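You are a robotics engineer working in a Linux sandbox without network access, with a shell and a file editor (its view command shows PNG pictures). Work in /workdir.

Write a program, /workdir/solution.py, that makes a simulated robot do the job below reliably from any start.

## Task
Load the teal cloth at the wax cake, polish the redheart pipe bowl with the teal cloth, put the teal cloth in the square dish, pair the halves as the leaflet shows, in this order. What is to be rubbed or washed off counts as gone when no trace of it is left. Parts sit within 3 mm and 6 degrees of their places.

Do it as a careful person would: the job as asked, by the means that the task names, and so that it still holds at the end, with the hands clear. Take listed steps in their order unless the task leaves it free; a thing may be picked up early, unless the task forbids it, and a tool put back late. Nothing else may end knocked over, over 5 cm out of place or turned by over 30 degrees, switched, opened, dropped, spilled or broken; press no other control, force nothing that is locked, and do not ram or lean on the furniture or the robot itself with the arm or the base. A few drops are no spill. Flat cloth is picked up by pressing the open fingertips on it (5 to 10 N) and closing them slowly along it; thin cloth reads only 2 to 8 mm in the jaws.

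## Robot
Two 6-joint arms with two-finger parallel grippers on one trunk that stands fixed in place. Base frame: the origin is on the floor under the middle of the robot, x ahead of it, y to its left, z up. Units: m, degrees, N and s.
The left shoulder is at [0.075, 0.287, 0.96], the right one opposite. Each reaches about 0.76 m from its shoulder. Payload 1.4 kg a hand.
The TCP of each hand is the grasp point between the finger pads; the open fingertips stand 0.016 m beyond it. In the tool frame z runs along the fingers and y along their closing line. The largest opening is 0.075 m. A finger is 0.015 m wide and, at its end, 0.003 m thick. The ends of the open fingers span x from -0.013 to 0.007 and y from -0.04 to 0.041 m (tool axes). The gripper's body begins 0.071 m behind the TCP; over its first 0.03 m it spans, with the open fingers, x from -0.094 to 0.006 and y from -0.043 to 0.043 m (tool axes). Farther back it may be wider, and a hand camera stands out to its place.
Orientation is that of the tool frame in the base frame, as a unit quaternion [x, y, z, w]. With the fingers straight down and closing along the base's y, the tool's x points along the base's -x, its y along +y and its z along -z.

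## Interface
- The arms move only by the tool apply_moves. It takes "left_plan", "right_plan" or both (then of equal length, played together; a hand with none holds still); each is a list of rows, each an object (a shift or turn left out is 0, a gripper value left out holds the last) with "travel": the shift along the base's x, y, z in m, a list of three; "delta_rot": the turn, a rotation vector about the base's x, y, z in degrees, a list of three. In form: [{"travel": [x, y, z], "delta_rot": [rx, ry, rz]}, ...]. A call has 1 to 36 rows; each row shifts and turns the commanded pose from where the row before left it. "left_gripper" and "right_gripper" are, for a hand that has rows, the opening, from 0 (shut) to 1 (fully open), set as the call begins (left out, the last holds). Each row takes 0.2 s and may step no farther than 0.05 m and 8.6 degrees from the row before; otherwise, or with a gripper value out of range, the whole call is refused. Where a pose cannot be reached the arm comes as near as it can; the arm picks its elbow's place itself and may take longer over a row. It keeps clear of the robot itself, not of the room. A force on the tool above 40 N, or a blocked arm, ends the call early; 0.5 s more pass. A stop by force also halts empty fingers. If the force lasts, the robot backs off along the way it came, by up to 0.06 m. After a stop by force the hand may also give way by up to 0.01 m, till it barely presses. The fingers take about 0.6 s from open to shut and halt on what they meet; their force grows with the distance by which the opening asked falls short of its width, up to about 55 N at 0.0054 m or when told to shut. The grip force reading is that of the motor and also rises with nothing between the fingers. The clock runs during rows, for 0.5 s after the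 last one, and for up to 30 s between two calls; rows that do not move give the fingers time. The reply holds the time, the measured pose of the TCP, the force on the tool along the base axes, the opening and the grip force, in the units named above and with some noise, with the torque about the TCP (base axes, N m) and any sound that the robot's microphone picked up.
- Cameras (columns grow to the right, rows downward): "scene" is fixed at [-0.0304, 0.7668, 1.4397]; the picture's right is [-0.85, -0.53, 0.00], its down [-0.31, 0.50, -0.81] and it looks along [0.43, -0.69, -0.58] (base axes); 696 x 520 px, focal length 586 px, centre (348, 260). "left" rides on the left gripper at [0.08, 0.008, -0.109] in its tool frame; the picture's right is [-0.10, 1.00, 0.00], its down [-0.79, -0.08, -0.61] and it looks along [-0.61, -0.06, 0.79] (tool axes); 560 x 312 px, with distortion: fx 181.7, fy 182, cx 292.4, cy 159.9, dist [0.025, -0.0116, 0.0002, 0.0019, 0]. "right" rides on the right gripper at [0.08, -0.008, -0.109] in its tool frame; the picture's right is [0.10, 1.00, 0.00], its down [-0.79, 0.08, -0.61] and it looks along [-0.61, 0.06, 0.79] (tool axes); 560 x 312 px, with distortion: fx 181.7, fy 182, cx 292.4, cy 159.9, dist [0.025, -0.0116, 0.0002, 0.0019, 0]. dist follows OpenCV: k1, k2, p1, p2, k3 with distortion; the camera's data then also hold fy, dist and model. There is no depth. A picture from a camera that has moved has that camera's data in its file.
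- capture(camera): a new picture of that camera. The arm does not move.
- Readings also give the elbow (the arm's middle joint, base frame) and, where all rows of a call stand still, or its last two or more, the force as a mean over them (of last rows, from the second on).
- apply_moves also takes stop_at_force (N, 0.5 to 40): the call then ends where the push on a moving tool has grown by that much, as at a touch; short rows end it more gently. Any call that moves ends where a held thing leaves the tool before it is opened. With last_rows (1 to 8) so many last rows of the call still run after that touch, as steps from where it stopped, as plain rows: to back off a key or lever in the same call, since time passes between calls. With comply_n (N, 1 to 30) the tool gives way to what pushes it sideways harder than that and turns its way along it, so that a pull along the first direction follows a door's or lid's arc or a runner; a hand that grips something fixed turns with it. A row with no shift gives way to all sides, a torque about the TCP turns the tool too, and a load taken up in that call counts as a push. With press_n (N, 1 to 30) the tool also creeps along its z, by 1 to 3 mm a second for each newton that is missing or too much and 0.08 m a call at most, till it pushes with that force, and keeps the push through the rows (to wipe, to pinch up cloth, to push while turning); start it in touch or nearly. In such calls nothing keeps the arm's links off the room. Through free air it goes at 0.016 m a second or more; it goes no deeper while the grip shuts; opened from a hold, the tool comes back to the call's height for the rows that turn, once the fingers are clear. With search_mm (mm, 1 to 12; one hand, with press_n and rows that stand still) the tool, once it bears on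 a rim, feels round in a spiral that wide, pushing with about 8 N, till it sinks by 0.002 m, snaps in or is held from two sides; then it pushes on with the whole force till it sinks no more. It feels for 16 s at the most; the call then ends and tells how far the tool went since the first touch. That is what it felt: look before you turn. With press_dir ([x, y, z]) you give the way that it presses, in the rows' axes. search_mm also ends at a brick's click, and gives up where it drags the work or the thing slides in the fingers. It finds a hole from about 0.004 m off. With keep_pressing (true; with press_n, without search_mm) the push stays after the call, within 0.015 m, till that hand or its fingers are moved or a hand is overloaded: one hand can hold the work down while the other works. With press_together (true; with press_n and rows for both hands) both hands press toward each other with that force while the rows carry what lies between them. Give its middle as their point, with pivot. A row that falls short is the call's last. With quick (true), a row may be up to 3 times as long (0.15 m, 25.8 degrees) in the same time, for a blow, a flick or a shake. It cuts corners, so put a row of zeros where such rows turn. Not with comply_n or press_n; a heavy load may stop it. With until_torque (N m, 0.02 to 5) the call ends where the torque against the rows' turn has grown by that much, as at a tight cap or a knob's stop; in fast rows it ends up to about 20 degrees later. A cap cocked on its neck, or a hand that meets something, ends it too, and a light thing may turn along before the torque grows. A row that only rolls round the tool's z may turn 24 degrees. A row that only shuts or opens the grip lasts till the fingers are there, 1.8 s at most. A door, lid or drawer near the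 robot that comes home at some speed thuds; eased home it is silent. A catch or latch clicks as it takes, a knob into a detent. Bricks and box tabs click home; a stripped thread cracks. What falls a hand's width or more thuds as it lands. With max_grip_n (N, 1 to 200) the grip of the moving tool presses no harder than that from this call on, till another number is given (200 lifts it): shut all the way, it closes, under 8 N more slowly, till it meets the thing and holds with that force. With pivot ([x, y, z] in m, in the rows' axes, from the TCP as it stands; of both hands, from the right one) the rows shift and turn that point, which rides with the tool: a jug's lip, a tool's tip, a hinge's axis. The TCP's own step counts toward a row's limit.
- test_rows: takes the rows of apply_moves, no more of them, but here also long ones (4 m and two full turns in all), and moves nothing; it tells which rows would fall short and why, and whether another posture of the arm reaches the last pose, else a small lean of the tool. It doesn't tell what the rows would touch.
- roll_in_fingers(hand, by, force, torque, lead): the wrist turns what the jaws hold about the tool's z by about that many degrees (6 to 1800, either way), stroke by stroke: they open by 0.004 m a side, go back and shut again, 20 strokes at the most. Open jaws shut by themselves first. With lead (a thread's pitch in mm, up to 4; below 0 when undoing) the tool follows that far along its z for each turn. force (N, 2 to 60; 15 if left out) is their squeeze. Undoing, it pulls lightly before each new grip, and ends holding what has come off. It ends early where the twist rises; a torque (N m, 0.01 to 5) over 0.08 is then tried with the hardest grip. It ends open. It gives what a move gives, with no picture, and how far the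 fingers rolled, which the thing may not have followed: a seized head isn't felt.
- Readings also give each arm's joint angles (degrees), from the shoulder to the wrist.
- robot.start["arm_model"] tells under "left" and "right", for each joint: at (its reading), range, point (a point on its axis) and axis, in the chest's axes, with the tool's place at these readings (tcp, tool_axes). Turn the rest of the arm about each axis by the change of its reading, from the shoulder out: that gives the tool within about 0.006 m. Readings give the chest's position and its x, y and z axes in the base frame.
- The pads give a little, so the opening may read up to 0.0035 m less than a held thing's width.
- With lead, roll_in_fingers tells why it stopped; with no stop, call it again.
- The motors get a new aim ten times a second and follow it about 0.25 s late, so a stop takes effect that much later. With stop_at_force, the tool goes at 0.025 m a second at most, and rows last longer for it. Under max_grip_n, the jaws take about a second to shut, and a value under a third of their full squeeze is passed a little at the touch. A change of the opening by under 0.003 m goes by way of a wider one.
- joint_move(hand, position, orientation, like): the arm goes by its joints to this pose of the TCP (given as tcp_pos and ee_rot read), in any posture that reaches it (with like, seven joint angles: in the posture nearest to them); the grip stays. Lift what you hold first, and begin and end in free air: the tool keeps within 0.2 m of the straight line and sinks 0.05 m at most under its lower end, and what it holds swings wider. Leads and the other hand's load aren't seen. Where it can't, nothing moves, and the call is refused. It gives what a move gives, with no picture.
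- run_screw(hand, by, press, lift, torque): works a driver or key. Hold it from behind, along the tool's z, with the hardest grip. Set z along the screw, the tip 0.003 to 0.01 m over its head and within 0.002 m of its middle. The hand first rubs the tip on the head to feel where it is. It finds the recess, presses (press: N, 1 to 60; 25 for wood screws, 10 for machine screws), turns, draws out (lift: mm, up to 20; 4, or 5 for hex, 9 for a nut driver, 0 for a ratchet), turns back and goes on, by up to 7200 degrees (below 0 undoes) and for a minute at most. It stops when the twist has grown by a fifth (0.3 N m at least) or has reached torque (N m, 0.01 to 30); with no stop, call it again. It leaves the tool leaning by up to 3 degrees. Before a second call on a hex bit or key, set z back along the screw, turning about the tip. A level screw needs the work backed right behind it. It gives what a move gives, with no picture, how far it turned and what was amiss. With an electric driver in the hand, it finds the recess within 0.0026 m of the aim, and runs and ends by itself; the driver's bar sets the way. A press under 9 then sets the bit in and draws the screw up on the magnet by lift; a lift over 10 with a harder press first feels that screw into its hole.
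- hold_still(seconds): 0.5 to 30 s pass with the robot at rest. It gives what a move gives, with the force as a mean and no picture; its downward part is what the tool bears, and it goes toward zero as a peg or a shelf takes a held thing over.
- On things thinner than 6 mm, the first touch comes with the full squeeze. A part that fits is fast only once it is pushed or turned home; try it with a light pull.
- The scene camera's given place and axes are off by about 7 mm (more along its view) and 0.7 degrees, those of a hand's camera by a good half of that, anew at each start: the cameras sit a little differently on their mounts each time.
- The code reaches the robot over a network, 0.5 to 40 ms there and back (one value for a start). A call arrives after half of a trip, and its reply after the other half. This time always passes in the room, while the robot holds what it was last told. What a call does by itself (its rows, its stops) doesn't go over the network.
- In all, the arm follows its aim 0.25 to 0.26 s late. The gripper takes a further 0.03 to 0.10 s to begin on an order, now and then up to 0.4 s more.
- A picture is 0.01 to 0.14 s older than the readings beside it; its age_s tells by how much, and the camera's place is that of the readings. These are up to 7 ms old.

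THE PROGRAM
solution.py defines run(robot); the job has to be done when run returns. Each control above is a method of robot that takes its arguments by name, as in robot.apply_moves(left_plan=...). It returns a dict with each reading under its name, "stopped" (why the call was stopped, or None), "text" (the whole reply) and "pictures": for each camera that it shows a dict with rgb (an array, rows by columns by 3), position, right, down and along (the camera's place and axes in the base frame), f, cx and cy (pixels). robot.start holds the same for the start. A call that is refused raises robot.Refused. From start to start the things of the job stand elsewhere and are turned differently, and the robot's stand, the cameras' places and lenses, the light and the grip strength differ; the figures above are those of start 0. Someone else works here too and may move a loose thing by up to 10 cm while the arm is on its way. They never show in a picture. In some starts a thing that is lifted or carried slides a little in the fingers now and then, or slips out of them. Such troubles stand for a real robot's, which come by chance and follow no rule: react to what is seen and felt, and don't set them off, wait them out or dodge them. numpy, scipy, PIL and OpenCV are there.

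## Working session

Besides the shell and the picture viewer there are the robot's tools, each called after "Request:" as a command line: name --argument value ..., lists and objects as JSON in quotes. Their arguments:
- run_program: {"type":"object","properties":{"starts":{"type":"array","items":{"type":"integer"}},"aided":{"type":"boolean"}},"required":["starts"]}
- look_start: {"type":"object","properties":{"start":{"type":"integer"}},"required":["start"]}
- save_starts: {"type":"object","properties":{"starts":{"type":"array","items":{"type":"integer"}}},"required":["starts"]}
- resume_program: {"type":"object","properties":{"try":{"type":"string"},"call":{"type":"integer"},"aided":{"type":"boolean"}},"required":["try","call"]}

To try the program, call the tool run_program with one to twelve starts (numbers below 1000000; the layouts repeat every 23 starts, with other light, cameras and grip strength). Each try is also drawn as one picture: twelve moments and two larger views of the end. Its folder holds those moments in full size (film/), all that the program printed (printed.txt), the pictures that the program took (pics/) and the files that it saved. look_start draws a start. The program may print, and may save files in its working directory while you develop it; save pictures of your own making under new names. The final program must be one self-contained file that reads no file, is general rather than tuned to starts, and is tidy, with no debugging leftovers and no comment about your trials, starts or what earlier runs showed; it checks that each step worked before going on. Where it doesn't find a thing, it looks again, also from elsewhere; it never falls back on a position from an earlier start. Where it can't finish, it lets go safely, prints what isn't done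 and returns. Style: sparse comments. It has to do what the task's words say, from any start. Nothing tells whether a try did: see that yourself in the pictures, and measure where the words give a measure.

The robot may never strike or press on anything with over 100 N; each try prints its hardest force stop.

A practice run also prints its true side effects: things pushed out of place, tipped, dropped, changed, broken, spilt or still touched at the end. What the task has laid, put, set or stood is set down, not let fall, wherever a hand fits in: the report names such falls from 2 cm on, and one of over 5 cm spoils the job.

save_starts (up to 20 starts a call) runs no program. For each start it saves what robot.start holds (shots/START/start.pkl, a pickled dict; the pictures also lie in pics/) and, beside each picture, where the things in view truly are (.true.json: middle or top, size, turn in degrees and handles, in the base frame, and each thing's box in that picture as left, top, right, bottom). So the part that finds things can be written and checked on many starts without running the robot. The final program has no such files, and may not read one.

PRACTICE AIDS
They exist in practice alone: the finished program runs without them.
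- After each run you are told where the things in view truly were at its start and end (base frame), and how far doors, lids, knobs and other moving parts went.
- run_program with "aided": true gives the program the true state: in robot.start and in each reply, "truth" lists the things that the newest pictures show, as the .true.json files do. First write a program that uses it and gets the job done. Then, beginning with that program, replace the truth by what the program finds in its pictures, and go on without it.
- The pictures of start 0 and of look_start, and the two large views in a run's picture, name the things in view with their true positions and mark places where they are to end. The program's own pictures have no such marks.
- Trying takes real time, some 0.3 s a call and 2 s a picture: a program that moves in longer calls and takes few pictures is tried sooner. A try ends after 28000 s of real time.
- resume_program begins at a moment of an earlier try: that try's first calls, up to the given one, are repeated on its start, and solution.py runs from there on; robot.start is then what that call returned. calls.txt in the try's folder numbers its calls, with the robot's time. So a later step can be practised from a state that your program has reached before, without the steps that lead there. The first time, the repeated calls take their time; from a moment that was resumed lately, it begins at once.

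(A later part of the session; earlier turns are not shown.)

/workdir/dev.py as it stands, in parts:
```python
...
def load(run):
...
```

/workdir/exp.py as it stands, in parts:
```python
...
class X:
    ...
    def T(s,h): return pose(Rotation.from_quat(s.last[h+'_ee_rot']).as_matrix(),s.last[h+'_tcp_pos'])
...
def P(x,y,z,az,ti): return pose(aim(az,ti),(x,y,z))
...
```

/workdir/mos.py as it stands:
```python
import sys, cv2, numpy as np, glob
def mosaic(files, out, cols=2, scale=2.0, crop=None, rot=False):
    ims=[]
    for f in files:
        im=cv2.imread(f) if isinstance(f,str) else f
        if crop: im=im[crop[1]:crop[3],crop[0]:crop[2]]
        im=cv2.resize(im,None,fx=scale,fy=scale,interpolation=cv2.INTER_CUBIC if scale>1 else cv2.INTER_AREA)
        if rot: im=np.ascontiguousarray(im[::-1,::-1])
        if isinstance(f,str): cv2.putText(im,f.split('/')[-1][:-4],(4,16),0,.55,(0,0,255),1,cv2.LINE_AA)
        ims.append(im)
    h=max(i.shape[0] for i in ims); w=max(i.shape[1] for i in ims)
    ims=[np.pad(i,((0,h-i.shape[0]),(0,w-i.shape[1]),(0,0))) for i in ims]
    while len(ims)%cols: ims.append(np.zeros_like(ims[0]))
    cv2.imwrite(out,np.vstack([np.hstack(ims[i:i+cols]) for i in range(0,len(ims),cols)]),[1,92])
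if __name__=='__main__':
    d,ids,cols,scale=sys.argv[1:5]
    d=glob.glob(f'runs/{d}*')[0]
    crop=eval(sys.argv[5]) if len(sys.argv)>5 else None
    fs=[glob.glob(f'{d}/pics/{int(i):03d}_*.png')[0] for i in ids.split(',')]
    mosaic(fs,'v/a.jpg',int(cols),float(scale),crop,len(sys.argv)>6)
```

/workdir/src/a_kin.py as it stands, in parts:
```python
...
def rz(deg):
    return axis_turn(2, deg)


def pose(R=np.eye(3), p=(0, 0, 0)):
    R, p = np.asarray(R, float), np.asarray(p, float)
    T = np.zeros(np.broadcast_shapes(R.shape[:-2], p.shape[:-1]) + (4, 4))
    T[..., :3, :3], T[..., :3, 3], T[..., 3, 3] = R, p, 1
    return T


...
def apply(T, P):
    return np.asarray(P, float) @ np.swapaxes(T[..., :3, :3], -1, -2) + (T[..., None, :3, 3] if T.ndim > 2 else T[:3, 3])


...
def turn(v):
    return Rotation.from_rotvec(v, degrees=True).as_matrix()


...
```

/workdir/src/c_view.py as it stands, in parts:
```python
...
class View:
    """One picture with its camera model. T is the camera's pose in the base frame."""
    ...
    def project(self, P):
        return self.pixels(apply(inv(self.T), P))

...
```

Request:
resume_program --try "007_start0" --call 59 --aided true

```text
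start 0: the program ran to its end; ended at 132 s after 64 calls; force stops 1, the hardest at 40 N; side effects: wj redheart bowl is still touched; wj scrap is still touched; picture: runs/008_start0/film.png
truly, at the start (base frame, m): teal cloth middle [0.455, 0.002, 0.742], its own corners [[0.408, 0.049, 0.742], [0.417, -0.05, 0.742], [0.501, -0.044, 0.742], [0.492, 0.055, 0.742]], 100% lying open; wax cake middle [0.429, -0.115, 0.755], turned 23.0 degrees; redheart pipe bowl middle [0.343, -0.306, 0.757], turned -136.0 degrees; square dish top [0.27, -0.134, 0.744], turned -99.0 degrees; boxwood pipe bowl middle [0.445, 0.311, 0.757], turned -57.0 degrees; boxwood pipe stem middle [0.55, -0.263, 0.745], turned -21.0 degrees; purpleheart pipe bowl middle [0.504, 0.418, 0.757], turned 29.0 degrees; purpleheart pipe stem middle [0.598, -0.115, 0.745], turned -29.0 degrees; holly pipe bowl middle [0.591, 0.424, 0.757], turned 133.0 degrees; holly pipe stem middle [0.523, -0.109, 0.745], turned 5.0 degrees; ebony pipe bowl middle [0.407, 0.244, 0.757], turned 2.0 degrees; ebony pipe stem middle [0.632, -0.183, 0.745], turned 20.0 degrees; redheart pipe stem middle [0.519, -0.185, 0.745], turned 17.0 degrees; square dish middle [0.27, -0.134, 0.748], turned -99.0 degrees
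truly, at the end (base frame, m): teal cloth middle [0.346, -0.017, 0.808], its own corners [[0.299, -0.031, 0.817], [0.339, -0.06, 0.78], [0.374, 0.015, 0.778], [0.357, 0.006, 0.791]], 34% lying open; wax cake middle [0.429, -0.115, 0.755], turned 23.0 degrees; redheart pipe bowl middle [0.335, 0.044, 0.76], turned -65.0 degrees; boxwood pipe bowl middle [0.445, 0.311, 0.757], turned -57.0 degrees; purpleheart pipe bowl middle [0.504, 0.418, 0.757], turned 29.0 degrees; purpleheart pipe stem middle [0.598, -0.115, 0.745], turned -29.0 degrees; holly pipe bowl middle [0.591, 0.424, 0.757], turned 133.0 degrees; holly pipe stem middle [0.523, -0.109, 0.745], turned 5.0 degrees; ebony pipe bowl middle [0.407, 0.244, 0.757], turned 2.0 degrees; ebony pipe stem middle [0.632, -0.183, 0.745], turned 20.0 degrees; redheart pipe stem middle [0.519, -0.185, 0.745], turned 17.0 degrees; square dish middle [0.27, -0.134, 0.748], turned -99.0 degrees; small drill bush middle [0.425, 0.489, 0.758], turned -90.0 degrees; leaflet middle [0.746, 0.186, 0.873], turned -88.0 degrees; small drill bush middle [0.465, 0.489, 0.758], turned -90.0 degrees
 -5.54 -0.52  1.01  0.69] qerr [ 0.22  2.16 -2.49  1.75  0.21  0.53]
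t 112.7 r p [0.3481, -0.0278, 0.8319] F [8.3, 5.1, -3.1] gap 0.0032 g 55.1  stops so far: 1, the hardest at 40 N err [-1.62  0.25 -9.05 -1.24  2.01  0.85] qerr [ 0.24  2.86 -2.45  2.38 -0.05  0.75]
(array([0.34, 0.04, 0.76]), -64.0)
t 114.5 r p [0.3487, 0.039, 0.8051] F [-7.8, -6.2, 1.6] gap 0.0032 g 54.4  stops so far: 1, the hardest at 40 N err [ 0.74  0.05 -5.91 -0.42  1.59  0.9 ] qerr [-0.2   2.51 -2.92  2.6   0.8   1.17]
t 116.0 r p [0.3512, 0.0421, 0.7987] F [0.9, -1.7, 3.4] gap 0.0032 g 54.9  stops so far: 1, the hardest at 40 N err [3.23 3.14 9.68 0.45 0.36 0.69] qerr [-0.08  0.21 -2.72  2.96  0.72  0.76]
t 117.7 r p [0.3588, 0.0453, 0.7836] F [-1.0, -1.7, 4.7] gap 0.0032 g 54.9  stops so far: 1, the hardest at 40 N raw cmd [0.35 0.04 0.77]
t 118.9 r p [0.3664, 0.0495, 0.7704] F [-8.9, -6.6, 2.7] gap 0.0032 g 55.0  stops so far: 1, the hardest at 40 N raw cmd [0.36 0.05 0.77]
t 120.2 r p [0.3611, 0.0447, 0.7642] F [12.3, 4.3, -0.9] gap 0.0032 g 55.2  stops so far: 1, the hardest at 40 N raw cmd [0.33 0.03 0.77]
t 121.5 r p [0.3669, 0.0488, 0.7691] F [-8.9, -6.6, 2.9] gap 0.0032 g 54.4  stops so far: 1, the hardest at 40 N raw cmd [0.36 0.05 0.77]
t 122.9 r p [0.3607, 0.0433, 0.7641] F [12.0, 5.6, -1.7] gap 0.0032 g 55.2  stops so far: 1, the hardest at 40 N raw cmd [0.33 0.03 0.77]
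t 124.2 r p [0.3687, 0.0492, 0.768] F [-10.1, -5.7, 2.1] gap 0.0032 g 54.8  stops so far: 1, the hardest at 40 N raw cmd [0.36 0.05 0.77]
t 125.5 r p [0.361, 0.0446, 0.7637] F [11.4, 5.1, -1.5] gap 0.0032 g 55.0  stops so far: 1, the hardest at 40 N raw cmd [0.33 0.03 0.77]
t 126.8 r p [0.3672, 0.0494, 0.7694] F [-8.6, -6.9, 2.9] gap 0.0032 g 55.3  stops so far: 1, the hardest at 40 N raw cmd [0.36 0.05 0.77]
t 128.2 r p [0.3602, 0.0444, 0.7643] F [11.6, 5.0, -1.9] gap 0.0032 g 54.8  stops so far: 1, the hardest at 40 N raw cmd [0.33 0.03 0.77]
t 129.3 r p [0.3606, 0.0447, 0.7715] F [-6.9, -5.8, 2.5] gap 0.0032 g 54.8  stops so far: 1, the hardest at 40 N raw cmd [0.35 0.04 0.77]
t 130.7 r p [0.3586, 0.0253, 0.8169] F [-0.1, 1.3, -4.8] gap 0.0032 g 55.1  stops so far: 1, the hardest at 40 N err [ 1.21  4.02 -4.12 -0.26  0.79  0.73] qerr [ 0.3   2.08 -2.68  1.65  0.3   0.47]
t 131.8 r p [0.3483, -0.0281, 0.8333] F [8.1, 4.6, -2.8] gap 0.0032 g 55.1  stops so far: 1, the hardest at 40 N err [-1.35  0.02 -7.67 -0.96  1.87  0.76] qerr [ 0.12  2.54 -2.21  2.21  0.13  0.77]
(array([0.34, 0.04, 0.76]), -65.0)
```

```bash
cd /workdir && ls runs/008_start0/pics | grep png | tr '\n' ' '; python3 - <<'E'
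import mos,glob,cv2,numpy as np
fs=sorted(glob.glob('runs/008_start0/pics/*_right.png')); fl=sorted(glob.glob('runs/008_start0/pics/*_left.png'))
print(len(fs))
mos.mosaic(fs[-10:],'v/a.jpg',4,2.0,(200,50,420,210),True)
E
```

```text
071_scene.png 074_right.png 075_left.png 080_right.png 081_left.png 093_right.png 094_left.png 098_right.png 099_left.png 103_right.png 104_left.png 116_right.png 117_left.png 121_right.png 122_left.png 127_right.png 128_left.png 139_right.png 140_left.png 144_right.png 145_left.png 10
```

View /workdir/v/a.jpg

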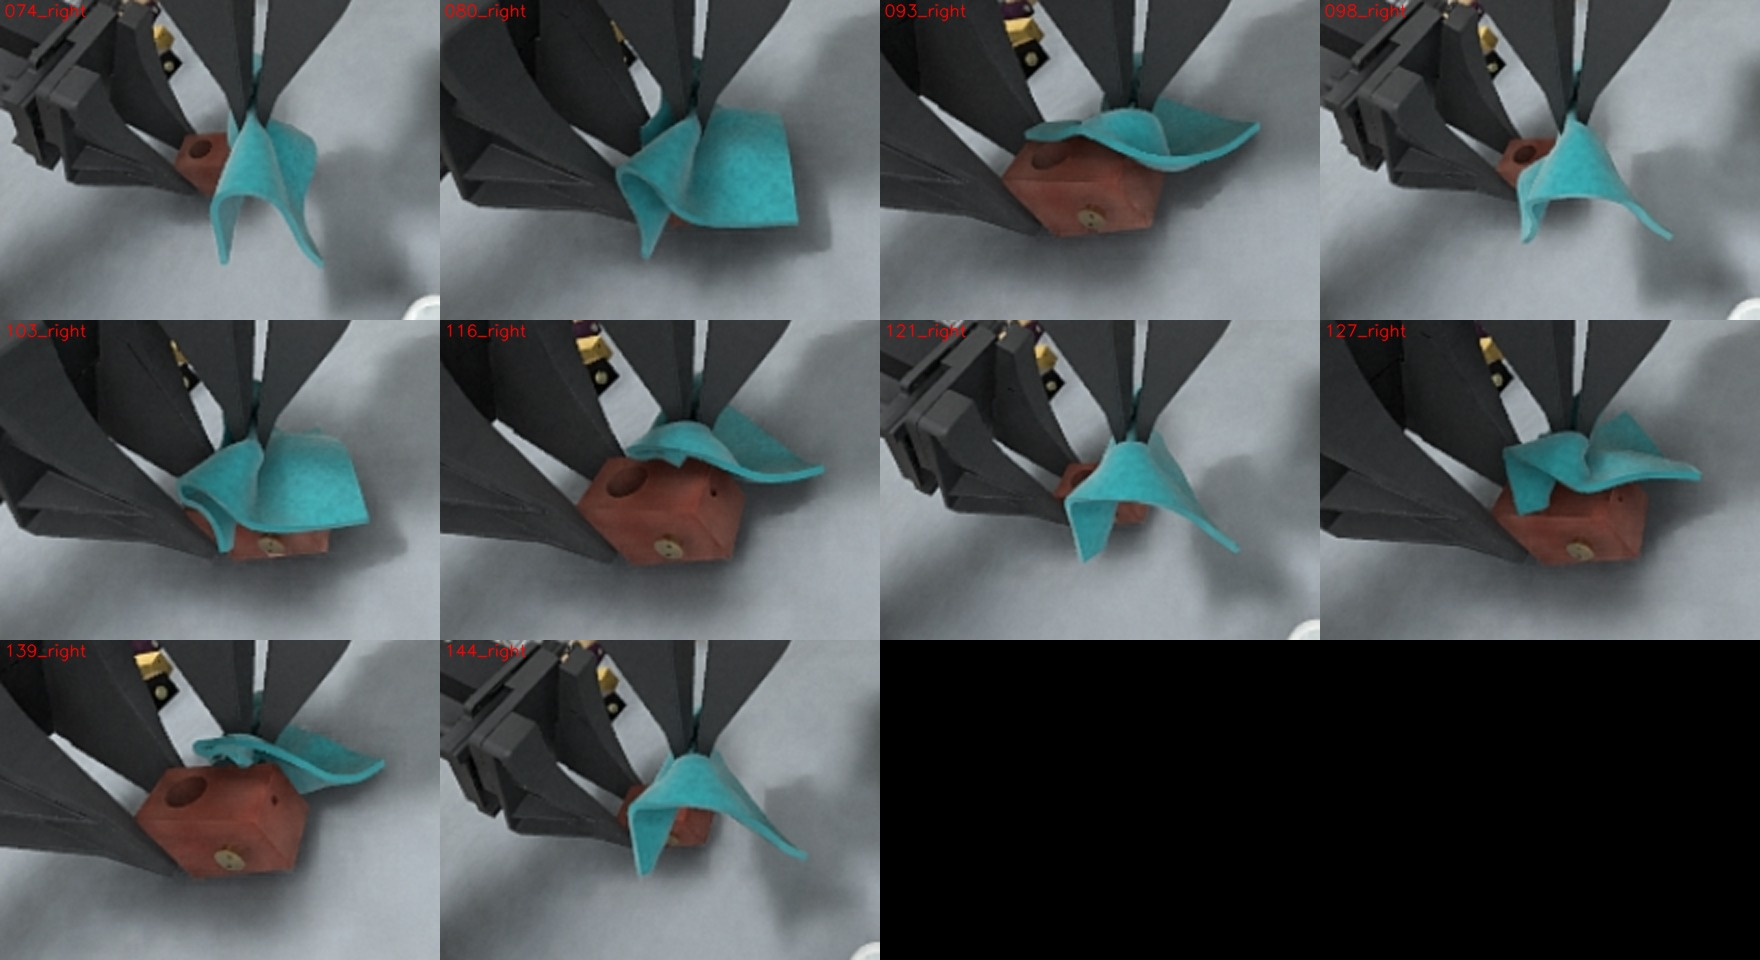

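```bash
cd /workdir && python3 - <<'E'
import mos,glob,cv2,numpy as np
d='runs/008_start0/pics/'
ims=[]
for f in ['093_right','116_right','139_right']:
    im=cv2.imread(d+f+'.png'); ims.append(im[85:160,250:360])
for f in ['075_left','099_left','122_left','145_left']:
    im=cv2.imread(d+f+'.png'); ims.append(np.clip(im[125:200,235:345].astype(float)*2.5,0,255).astype(np.uint8))
    p=im[145:170,283:298].reshape(-1,3)[:,::-1]; print(f,p.mean(0),p.std(0))
mos.mosaic(ims,'v/a.jpg',4,4.0,None,True)
E
```

```text
075_left [20.52533333 10.08        7.35733333] [1.9606185  1.8239883  1.53719861]
099_left [18.64533333  8.592       6.22666667] [1.57465707 1.26340914 1.03760408]
122_left [20.656       8.93333333  6.48      ] [1.87091707 1.54171622 1.2749902 ]
145_left [18.04266667  7.184       5.18666667] [1.8912552  1.2778148  1.02623367]
```

View /workdir/v/a.jpg

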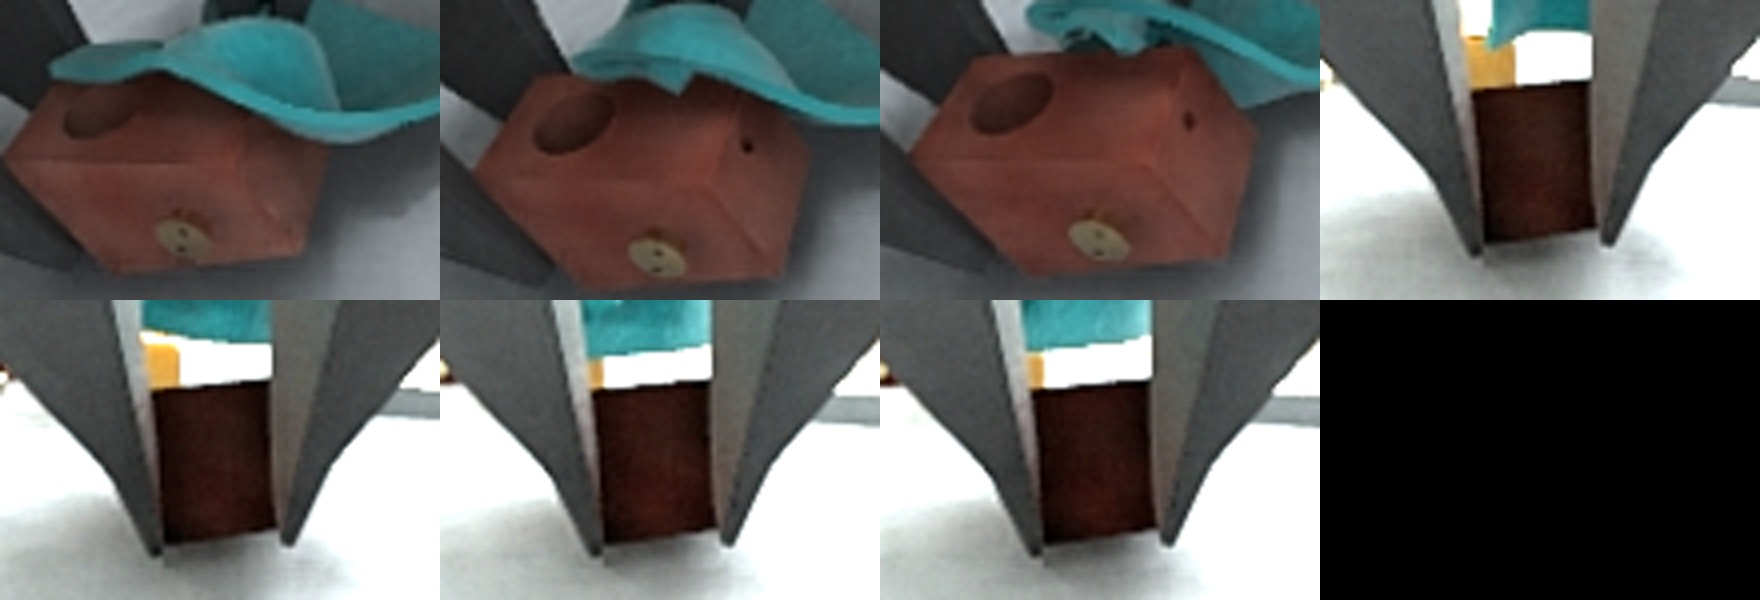

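```bash
cd /workdir
python3 - <<'E'
import dev,numpy as np
from exp import *
for run in ['004_start0','004_start11','004_start14','005','007']:
    log=dev.load(run)
    print(run)
    for i,(n,kw,r) in enumerate(log):
        for c,p in r.get('pictures',{}).items():
            if c!='scene' and run=='004_start0': print(i,p['file'][-14:],np.array(p['position']),np.array(p['along']),r[c+'_finger_gap'])
E
ls runs/003_start0/pics | grep png | tr '\n' ' '
```

```text
004_start0
0 /000_right.png [ 0.18 -0.48  1.08] [ 0.6   0.05 -0.79] 0.0751
0 s/000_left.png [0.18 0.09 1.11] [ 0.61 -0.08 -0.79] 0.0751
000_left.png 000_right.png 000_scene.png 002_left.png 004_left.png 007_left.png 009_left.png 011_left.png 014_left.png 016_left.png 018_left.png 021_left.png 023_left.png 026_left.png 028_left.png 030_left.png 033_left.png 035_left.png 037_right.png 040_right.png 042_right.png 045_right.png 047_right.png 050_right.png 052_right.png 055_right.png 057_right.png 059_right.png 062_right.png 063_scene.png Traceback (most recent call last):
  File "<stdin>", line 8, in <module>
KeyError: 'left_finger_gap'
```

```bash
cd /workdir && python3 - <<'E'
import dev,numpy as np,json,glob
from exp import *
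log=dev.load('004_start0'); print([r for n,k,r in log if n=='capture'][0].keys())
for f in sorted(glob.glob('runs/003_start0/pics/*.json')):
    j=json.load(open(f)); print(f[-14:-5],np.array(j['position']),np.array(j['along']),end=' | ')
print(j)
fs=sorted(glob.glob('runs/004_start0/pics/*.png')); print(len(fs))
import mos; mos.mosaic([f for f in fs if 'scene' not in f][:42],'v/a.jpg',7,.45,None,True)
E
```

```text
dict_keys(['stopped', 'text', 'taken', 'truth', 'pictures'])
/000_left [0.18 0.09 1.11] [ 0.61 -0.08 -0.79] | 000_right [ 0.18 -0.48  1.08] [ 0.6   0.05 -0.79] | 000_scene [-0.03  0.77  1.44] [ 0.43 -0.69 -0.58] | /002_left [0.3  0.16 1.05] [ 0.66 -0.3  -0.69] | /004_left [0.45 0.21 0.91] [ 0.79 -0.08 -0.61] | /007_left [0.46 0.11 0.91] [ 0.8  -0.08 -0.59] | /009_left [0.45 0.06 0.9 ] [ 0.84 -0.29 -0.47] | /011_left [0.42 0.21 0.93] [ 0.97 -0.06 -0.25] | /014_left [0.51 0.21 0.9 ] [ 0.98 -0.05 -0.19] | /016_left [0.51 0.13 0.93] [ 0.97 -0.22 -0.1 ] | /018_left [0.53 0.12 0.98] [ 0.97 -0.23 -0.01] | /021_left [0.37 0.31 1.  ] [ 0.61 -0.04 -0.79] | /023_left [0.41 0.39 0.92] [ 0.32 -0.53 -0.79] | /026_left [0.38 0.28 0.91] [ 0.57  0.28 -0.78] | /028_left [0.36 0.31 0.94] [ 0.58 -0.04 -0.81] | /030_left [0.42 0.42 0.92] [ 0.62 -0.04 -0.78] | /033_left [0.29 0.42 0.89] [ 0.82 -0.05 -0.56] | /035_left [0.22 0.36 1.06] [ 0.59 -0.08 -0.8 ] | 037_right [ 0.26 -0.32  1.01] [ 0.6   0.07 -0.8 ] | 040_right [ 0.26 -0.32  0.92] [ 0.62  0.07 -0.78] | 042_right [ 0.29 -0.37  0.91] [ 0.4   0.46 -0.79] | 045_right [ 0.28 -0.25  0.91] [ 0.47 -0.38 -0.8 ] | 047_right [ 0.33 -0.22  0.91] [ 0.06 -0.6  -0.8 ] | 050_right [ 0.26 -0.31  0.91] [ 0.63  0.05 -0.78] | 052_right [ 0.35 -0.39  0.9 ] [-0.07  0.61 -0.79] | 055_right [ 0.37 -0.23  0.97] [ 0.6   0.18 -0.78] | 057_right [ 0.42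 -0.22  0.9 ] [ 0.68  0.26 -0.68] | 059_right [ 0.44 -0.13  0.89] [ 0.79  0.16 -0.59] | 062_right [ 0.39 -0.05  0.93] [ 0.62  0.26 -0.74] | 063_scene [-0.03  0.77  1.44] [ 0.43 -0.69 -0.58] | {'position': [-0.0304, 0.7668, 1.4397], 'right': [-0.8511, -0.525, 0.0], 'down': [-0.3062, 0.4964, -0.8123], 'along': [0.4265, -0.6914, -0.5832], 'f': 585.6, 'cx': 348.0, 'cy': 260.0, 'age_s': 0.084}
31
```

View /workdir/v/a.jpg

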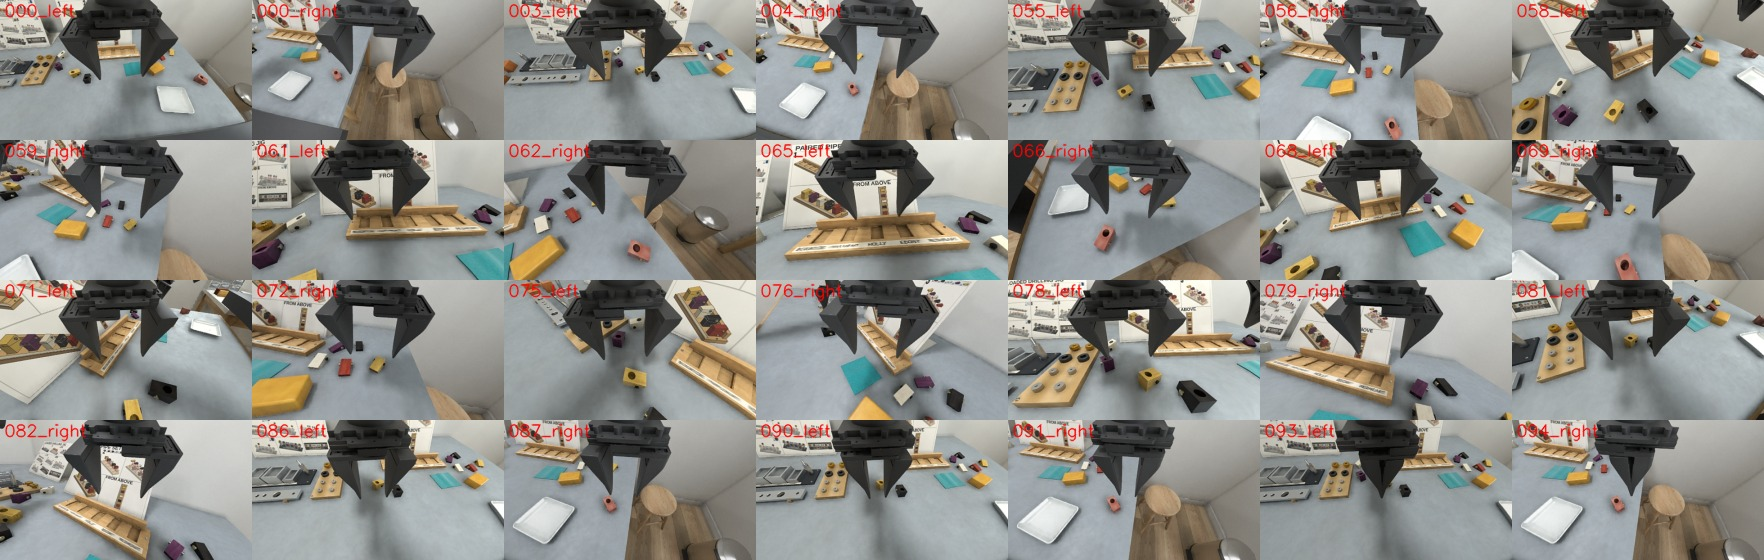

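```bash
cd /workdir && python3 - <<'E'
import mos,cv2,numpy as np
a=cv2.imread('runs/004_start0/pics/065_left.png')[::-1,::-1][140:290,20:550]
b=cv2.imread('runs/003_start0/pics/007_left.png')[::-1,::-1][140:312,20:550]
mos.mosaic([np.ascontiguousarray(a),np.ascontiguousarray(b)],'v/a.jpg',1,3.4)
E
```

```text
(no output)
```

View /workdir/v/a.jpg

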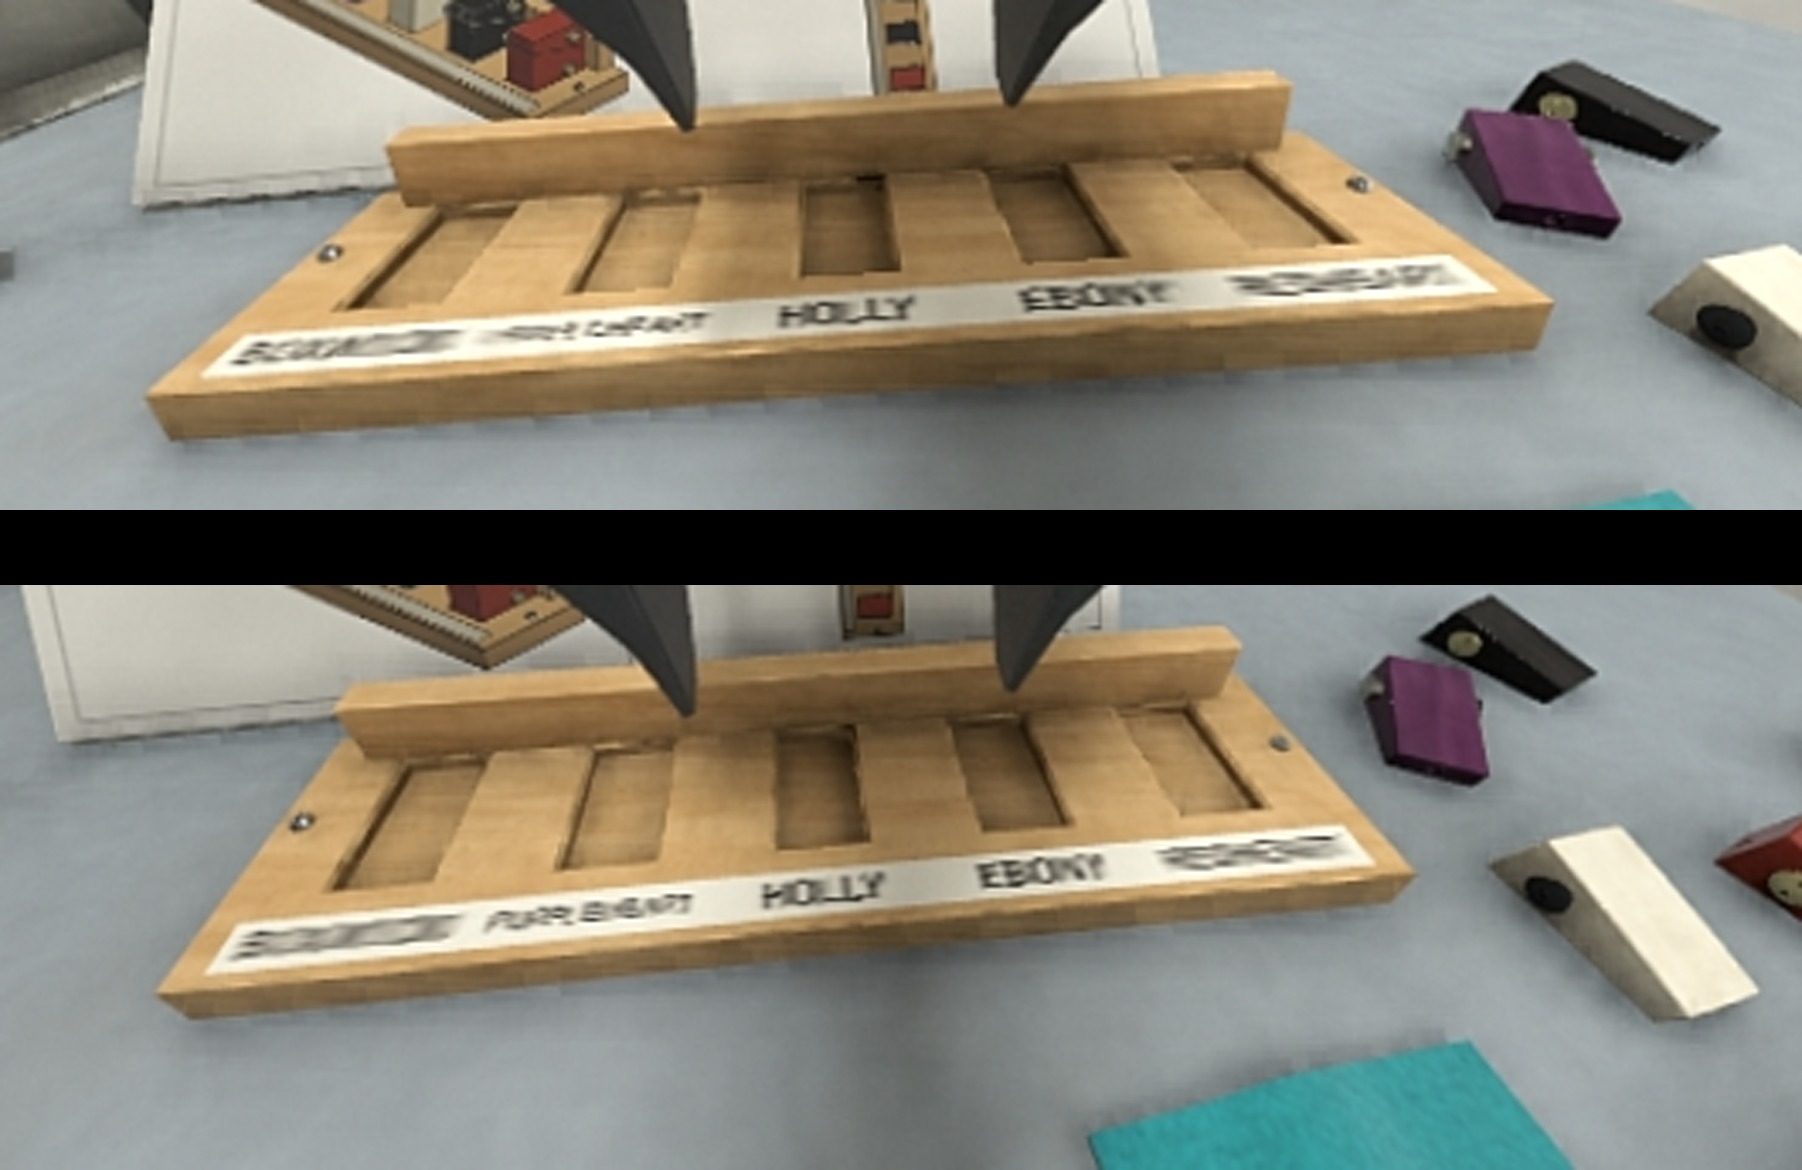

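```bash
cd /workdir && cat > t8.py <<'E'
from exp import *
import json,cv2
from scipy.optimize import least_squares
def V(f):
    j=json.load(open(f+'.json')); j['rgb']=cv2.imread(f+'.png')[...,::-1]; return View(j)
A,B=V('runs/004_start0/pics/065_left'),V('runs/003_start0/pics/007_left')
names='xf xb yw h rf rb rw rh lf lb lw pf pb pw pitch'.split()
x0=dict(xf=-.05,xb=.036,yw=.155,h=.012,rf=.025,rb=.033,rw=.14,rh=.03,lf=-.046,lb=-.03,lw=.145,pf=-.024,pb=.024,pw=.014,pitch=.056)
def pts(d):
    g=type('o',(),d); h=g.h
    return dict(FL=(g.xf,g.yw,h),FR=(g.xf,-g.yw,h),fl=(g.xf,g.yw,0),fr=(g.xf,-g.yw,0),BR=(g.xb,-g.yw,h),RFL=(g.rf,g.rw,g.rh),RBL=(g.rb,g.rw,g.rh),RFR=(g.rf,-g.rw,g.rh),RBR=(g.rb,-g.rw,g.rh),rfl=(g.rf,g.rw,h),rfr=(g.rf,-g.rw,h),
     LFL=(g.lf,g.lw,h),LBL=(g.lb,g.lw,h),LBR=(g.lb,-g.lw,h),LFR=(g.lf,-g.lw,h),p1fl=(g.pf,2*g.pitch+g.pw,h),p1bl=(g.pb,2*g.pitch+g.pw,h),p3fl=(g.pf,g.pw,h),p3fr=(g.pf,-g.pw,h),p5fr=(g.pf,-2*g.pitch-g.pw,h),p5br=(g.pb,-2*g.pitch-g.pw,h))
a=dict(FL=(148,397),FR=(1553,301),fl=(170,440),fr=(1538,347),BR=(1297,131),RFL=(385,146),RBL=(400,128),RFR=(1291,86),RBR=(1275,70),rfl=(406,206),rfr=(1282,151),LFL=(202,378),LBL=(230,336),LBR=(1452,255),LFR=(1497,291),p1fl=(332,311),p1bl=(435,206),p3fl=(800,276),p3fr=(901,270),p5fr=(1362,242),p5br=(1252,153))
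b=dict(FL=(157,995),FR=(1415,874),fl=(190,1019),fr=(1392,902),RFL=(334,711),RBL=(348,687),RFR=(1242,646),RBR=(1228,626),rfl=(366,758),rfr=(1228,694),LFL=(204,975),LBL=(235,922),LBR=(1342,824),LFR=(1375,863),p1fl=(325,891),p3fl=(777,850),p3fr=(872,842),p5fr=(1272,807),p5br=(1196,706))
px=lambda p,o: np.array([559-((p[0]+.5)/3.4-.5+20),311-((p[1]-o+.5)/3.4-.5+140)])
T0=[A.T.copy(),B.T.copy()]
def res(x):
    d=dict(zip(names,x[:15])); P=pts(d); Tr=pose(rz(x[17]),(x[15],x[16],.74)); out=[(d['pf']+d['pb'])*1e4]
    for k,(v,o,off) in enumerate(((A,a,0),(B,b,585))):
        e=x[18+6*k:24+6*k]; v.T=pose(turn(e[3:])@T0[k][:3,:3],T0[k][:3,3]+e[:3])
        for n,p in o.items(): out+=list((v.project(apply(Tr,P[n]))-px(p,off))/.5)
        out+=list(e/[.006,.006,.006,3,3,3])
    return np.array(out)
s=least_squares(res,np.r_[[x0[n] for n in names],.61,.11,4,np.zeros(12)],x_scale='jac')
print({n:round(v*1000,1) for n,v in zip(names,s.x.tolist())},s.x[15:18]*[1000,1000,1],s.x[18:].reshape(2,6)*[1000,1000,1000,1,1,1],s.fun.std())
E
python3 t8.py
```

```text
{'xf': -46.8, 'xb': 36.1, 'yw': 161.8, 'h': 13.2, 'rf': 25.6, 'rb': 35.6, 'rw': 148.9, 'rh': 36.4, 'lf': -41.8, 'lb': -30.1, 'lw': 154.2, 'pf': -22.4, 'pb': 22.4, 'pw': 13.7, 'pitch': 61.6} [584.19 103.68  -0.87] [[-1.4   0.19 -1.    0.11  1.45 -0.21]
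 [ 1.4  -0.19  0.5   0.36  1.55  0.26]] 1.2698295420644978
```

```bash
cd /workdir && python3 - <<'E'
import mos,cv2,numpy as np
fs=['004_start0/pics/068_left','004_start0/pics/081_left','004_start0/pics/086_left','004_start0/pics/093_left']
ims=[cv2.imread(f'runs/{f}.png')[110:312,130:450] for f in fs]
ims=[(255*(i/255.)**.55).astype(np.uint8) for i in ims]
mos.mosaic(ims,'v/a.jpg',2,2.8)
E
```

```text
(no output)
```

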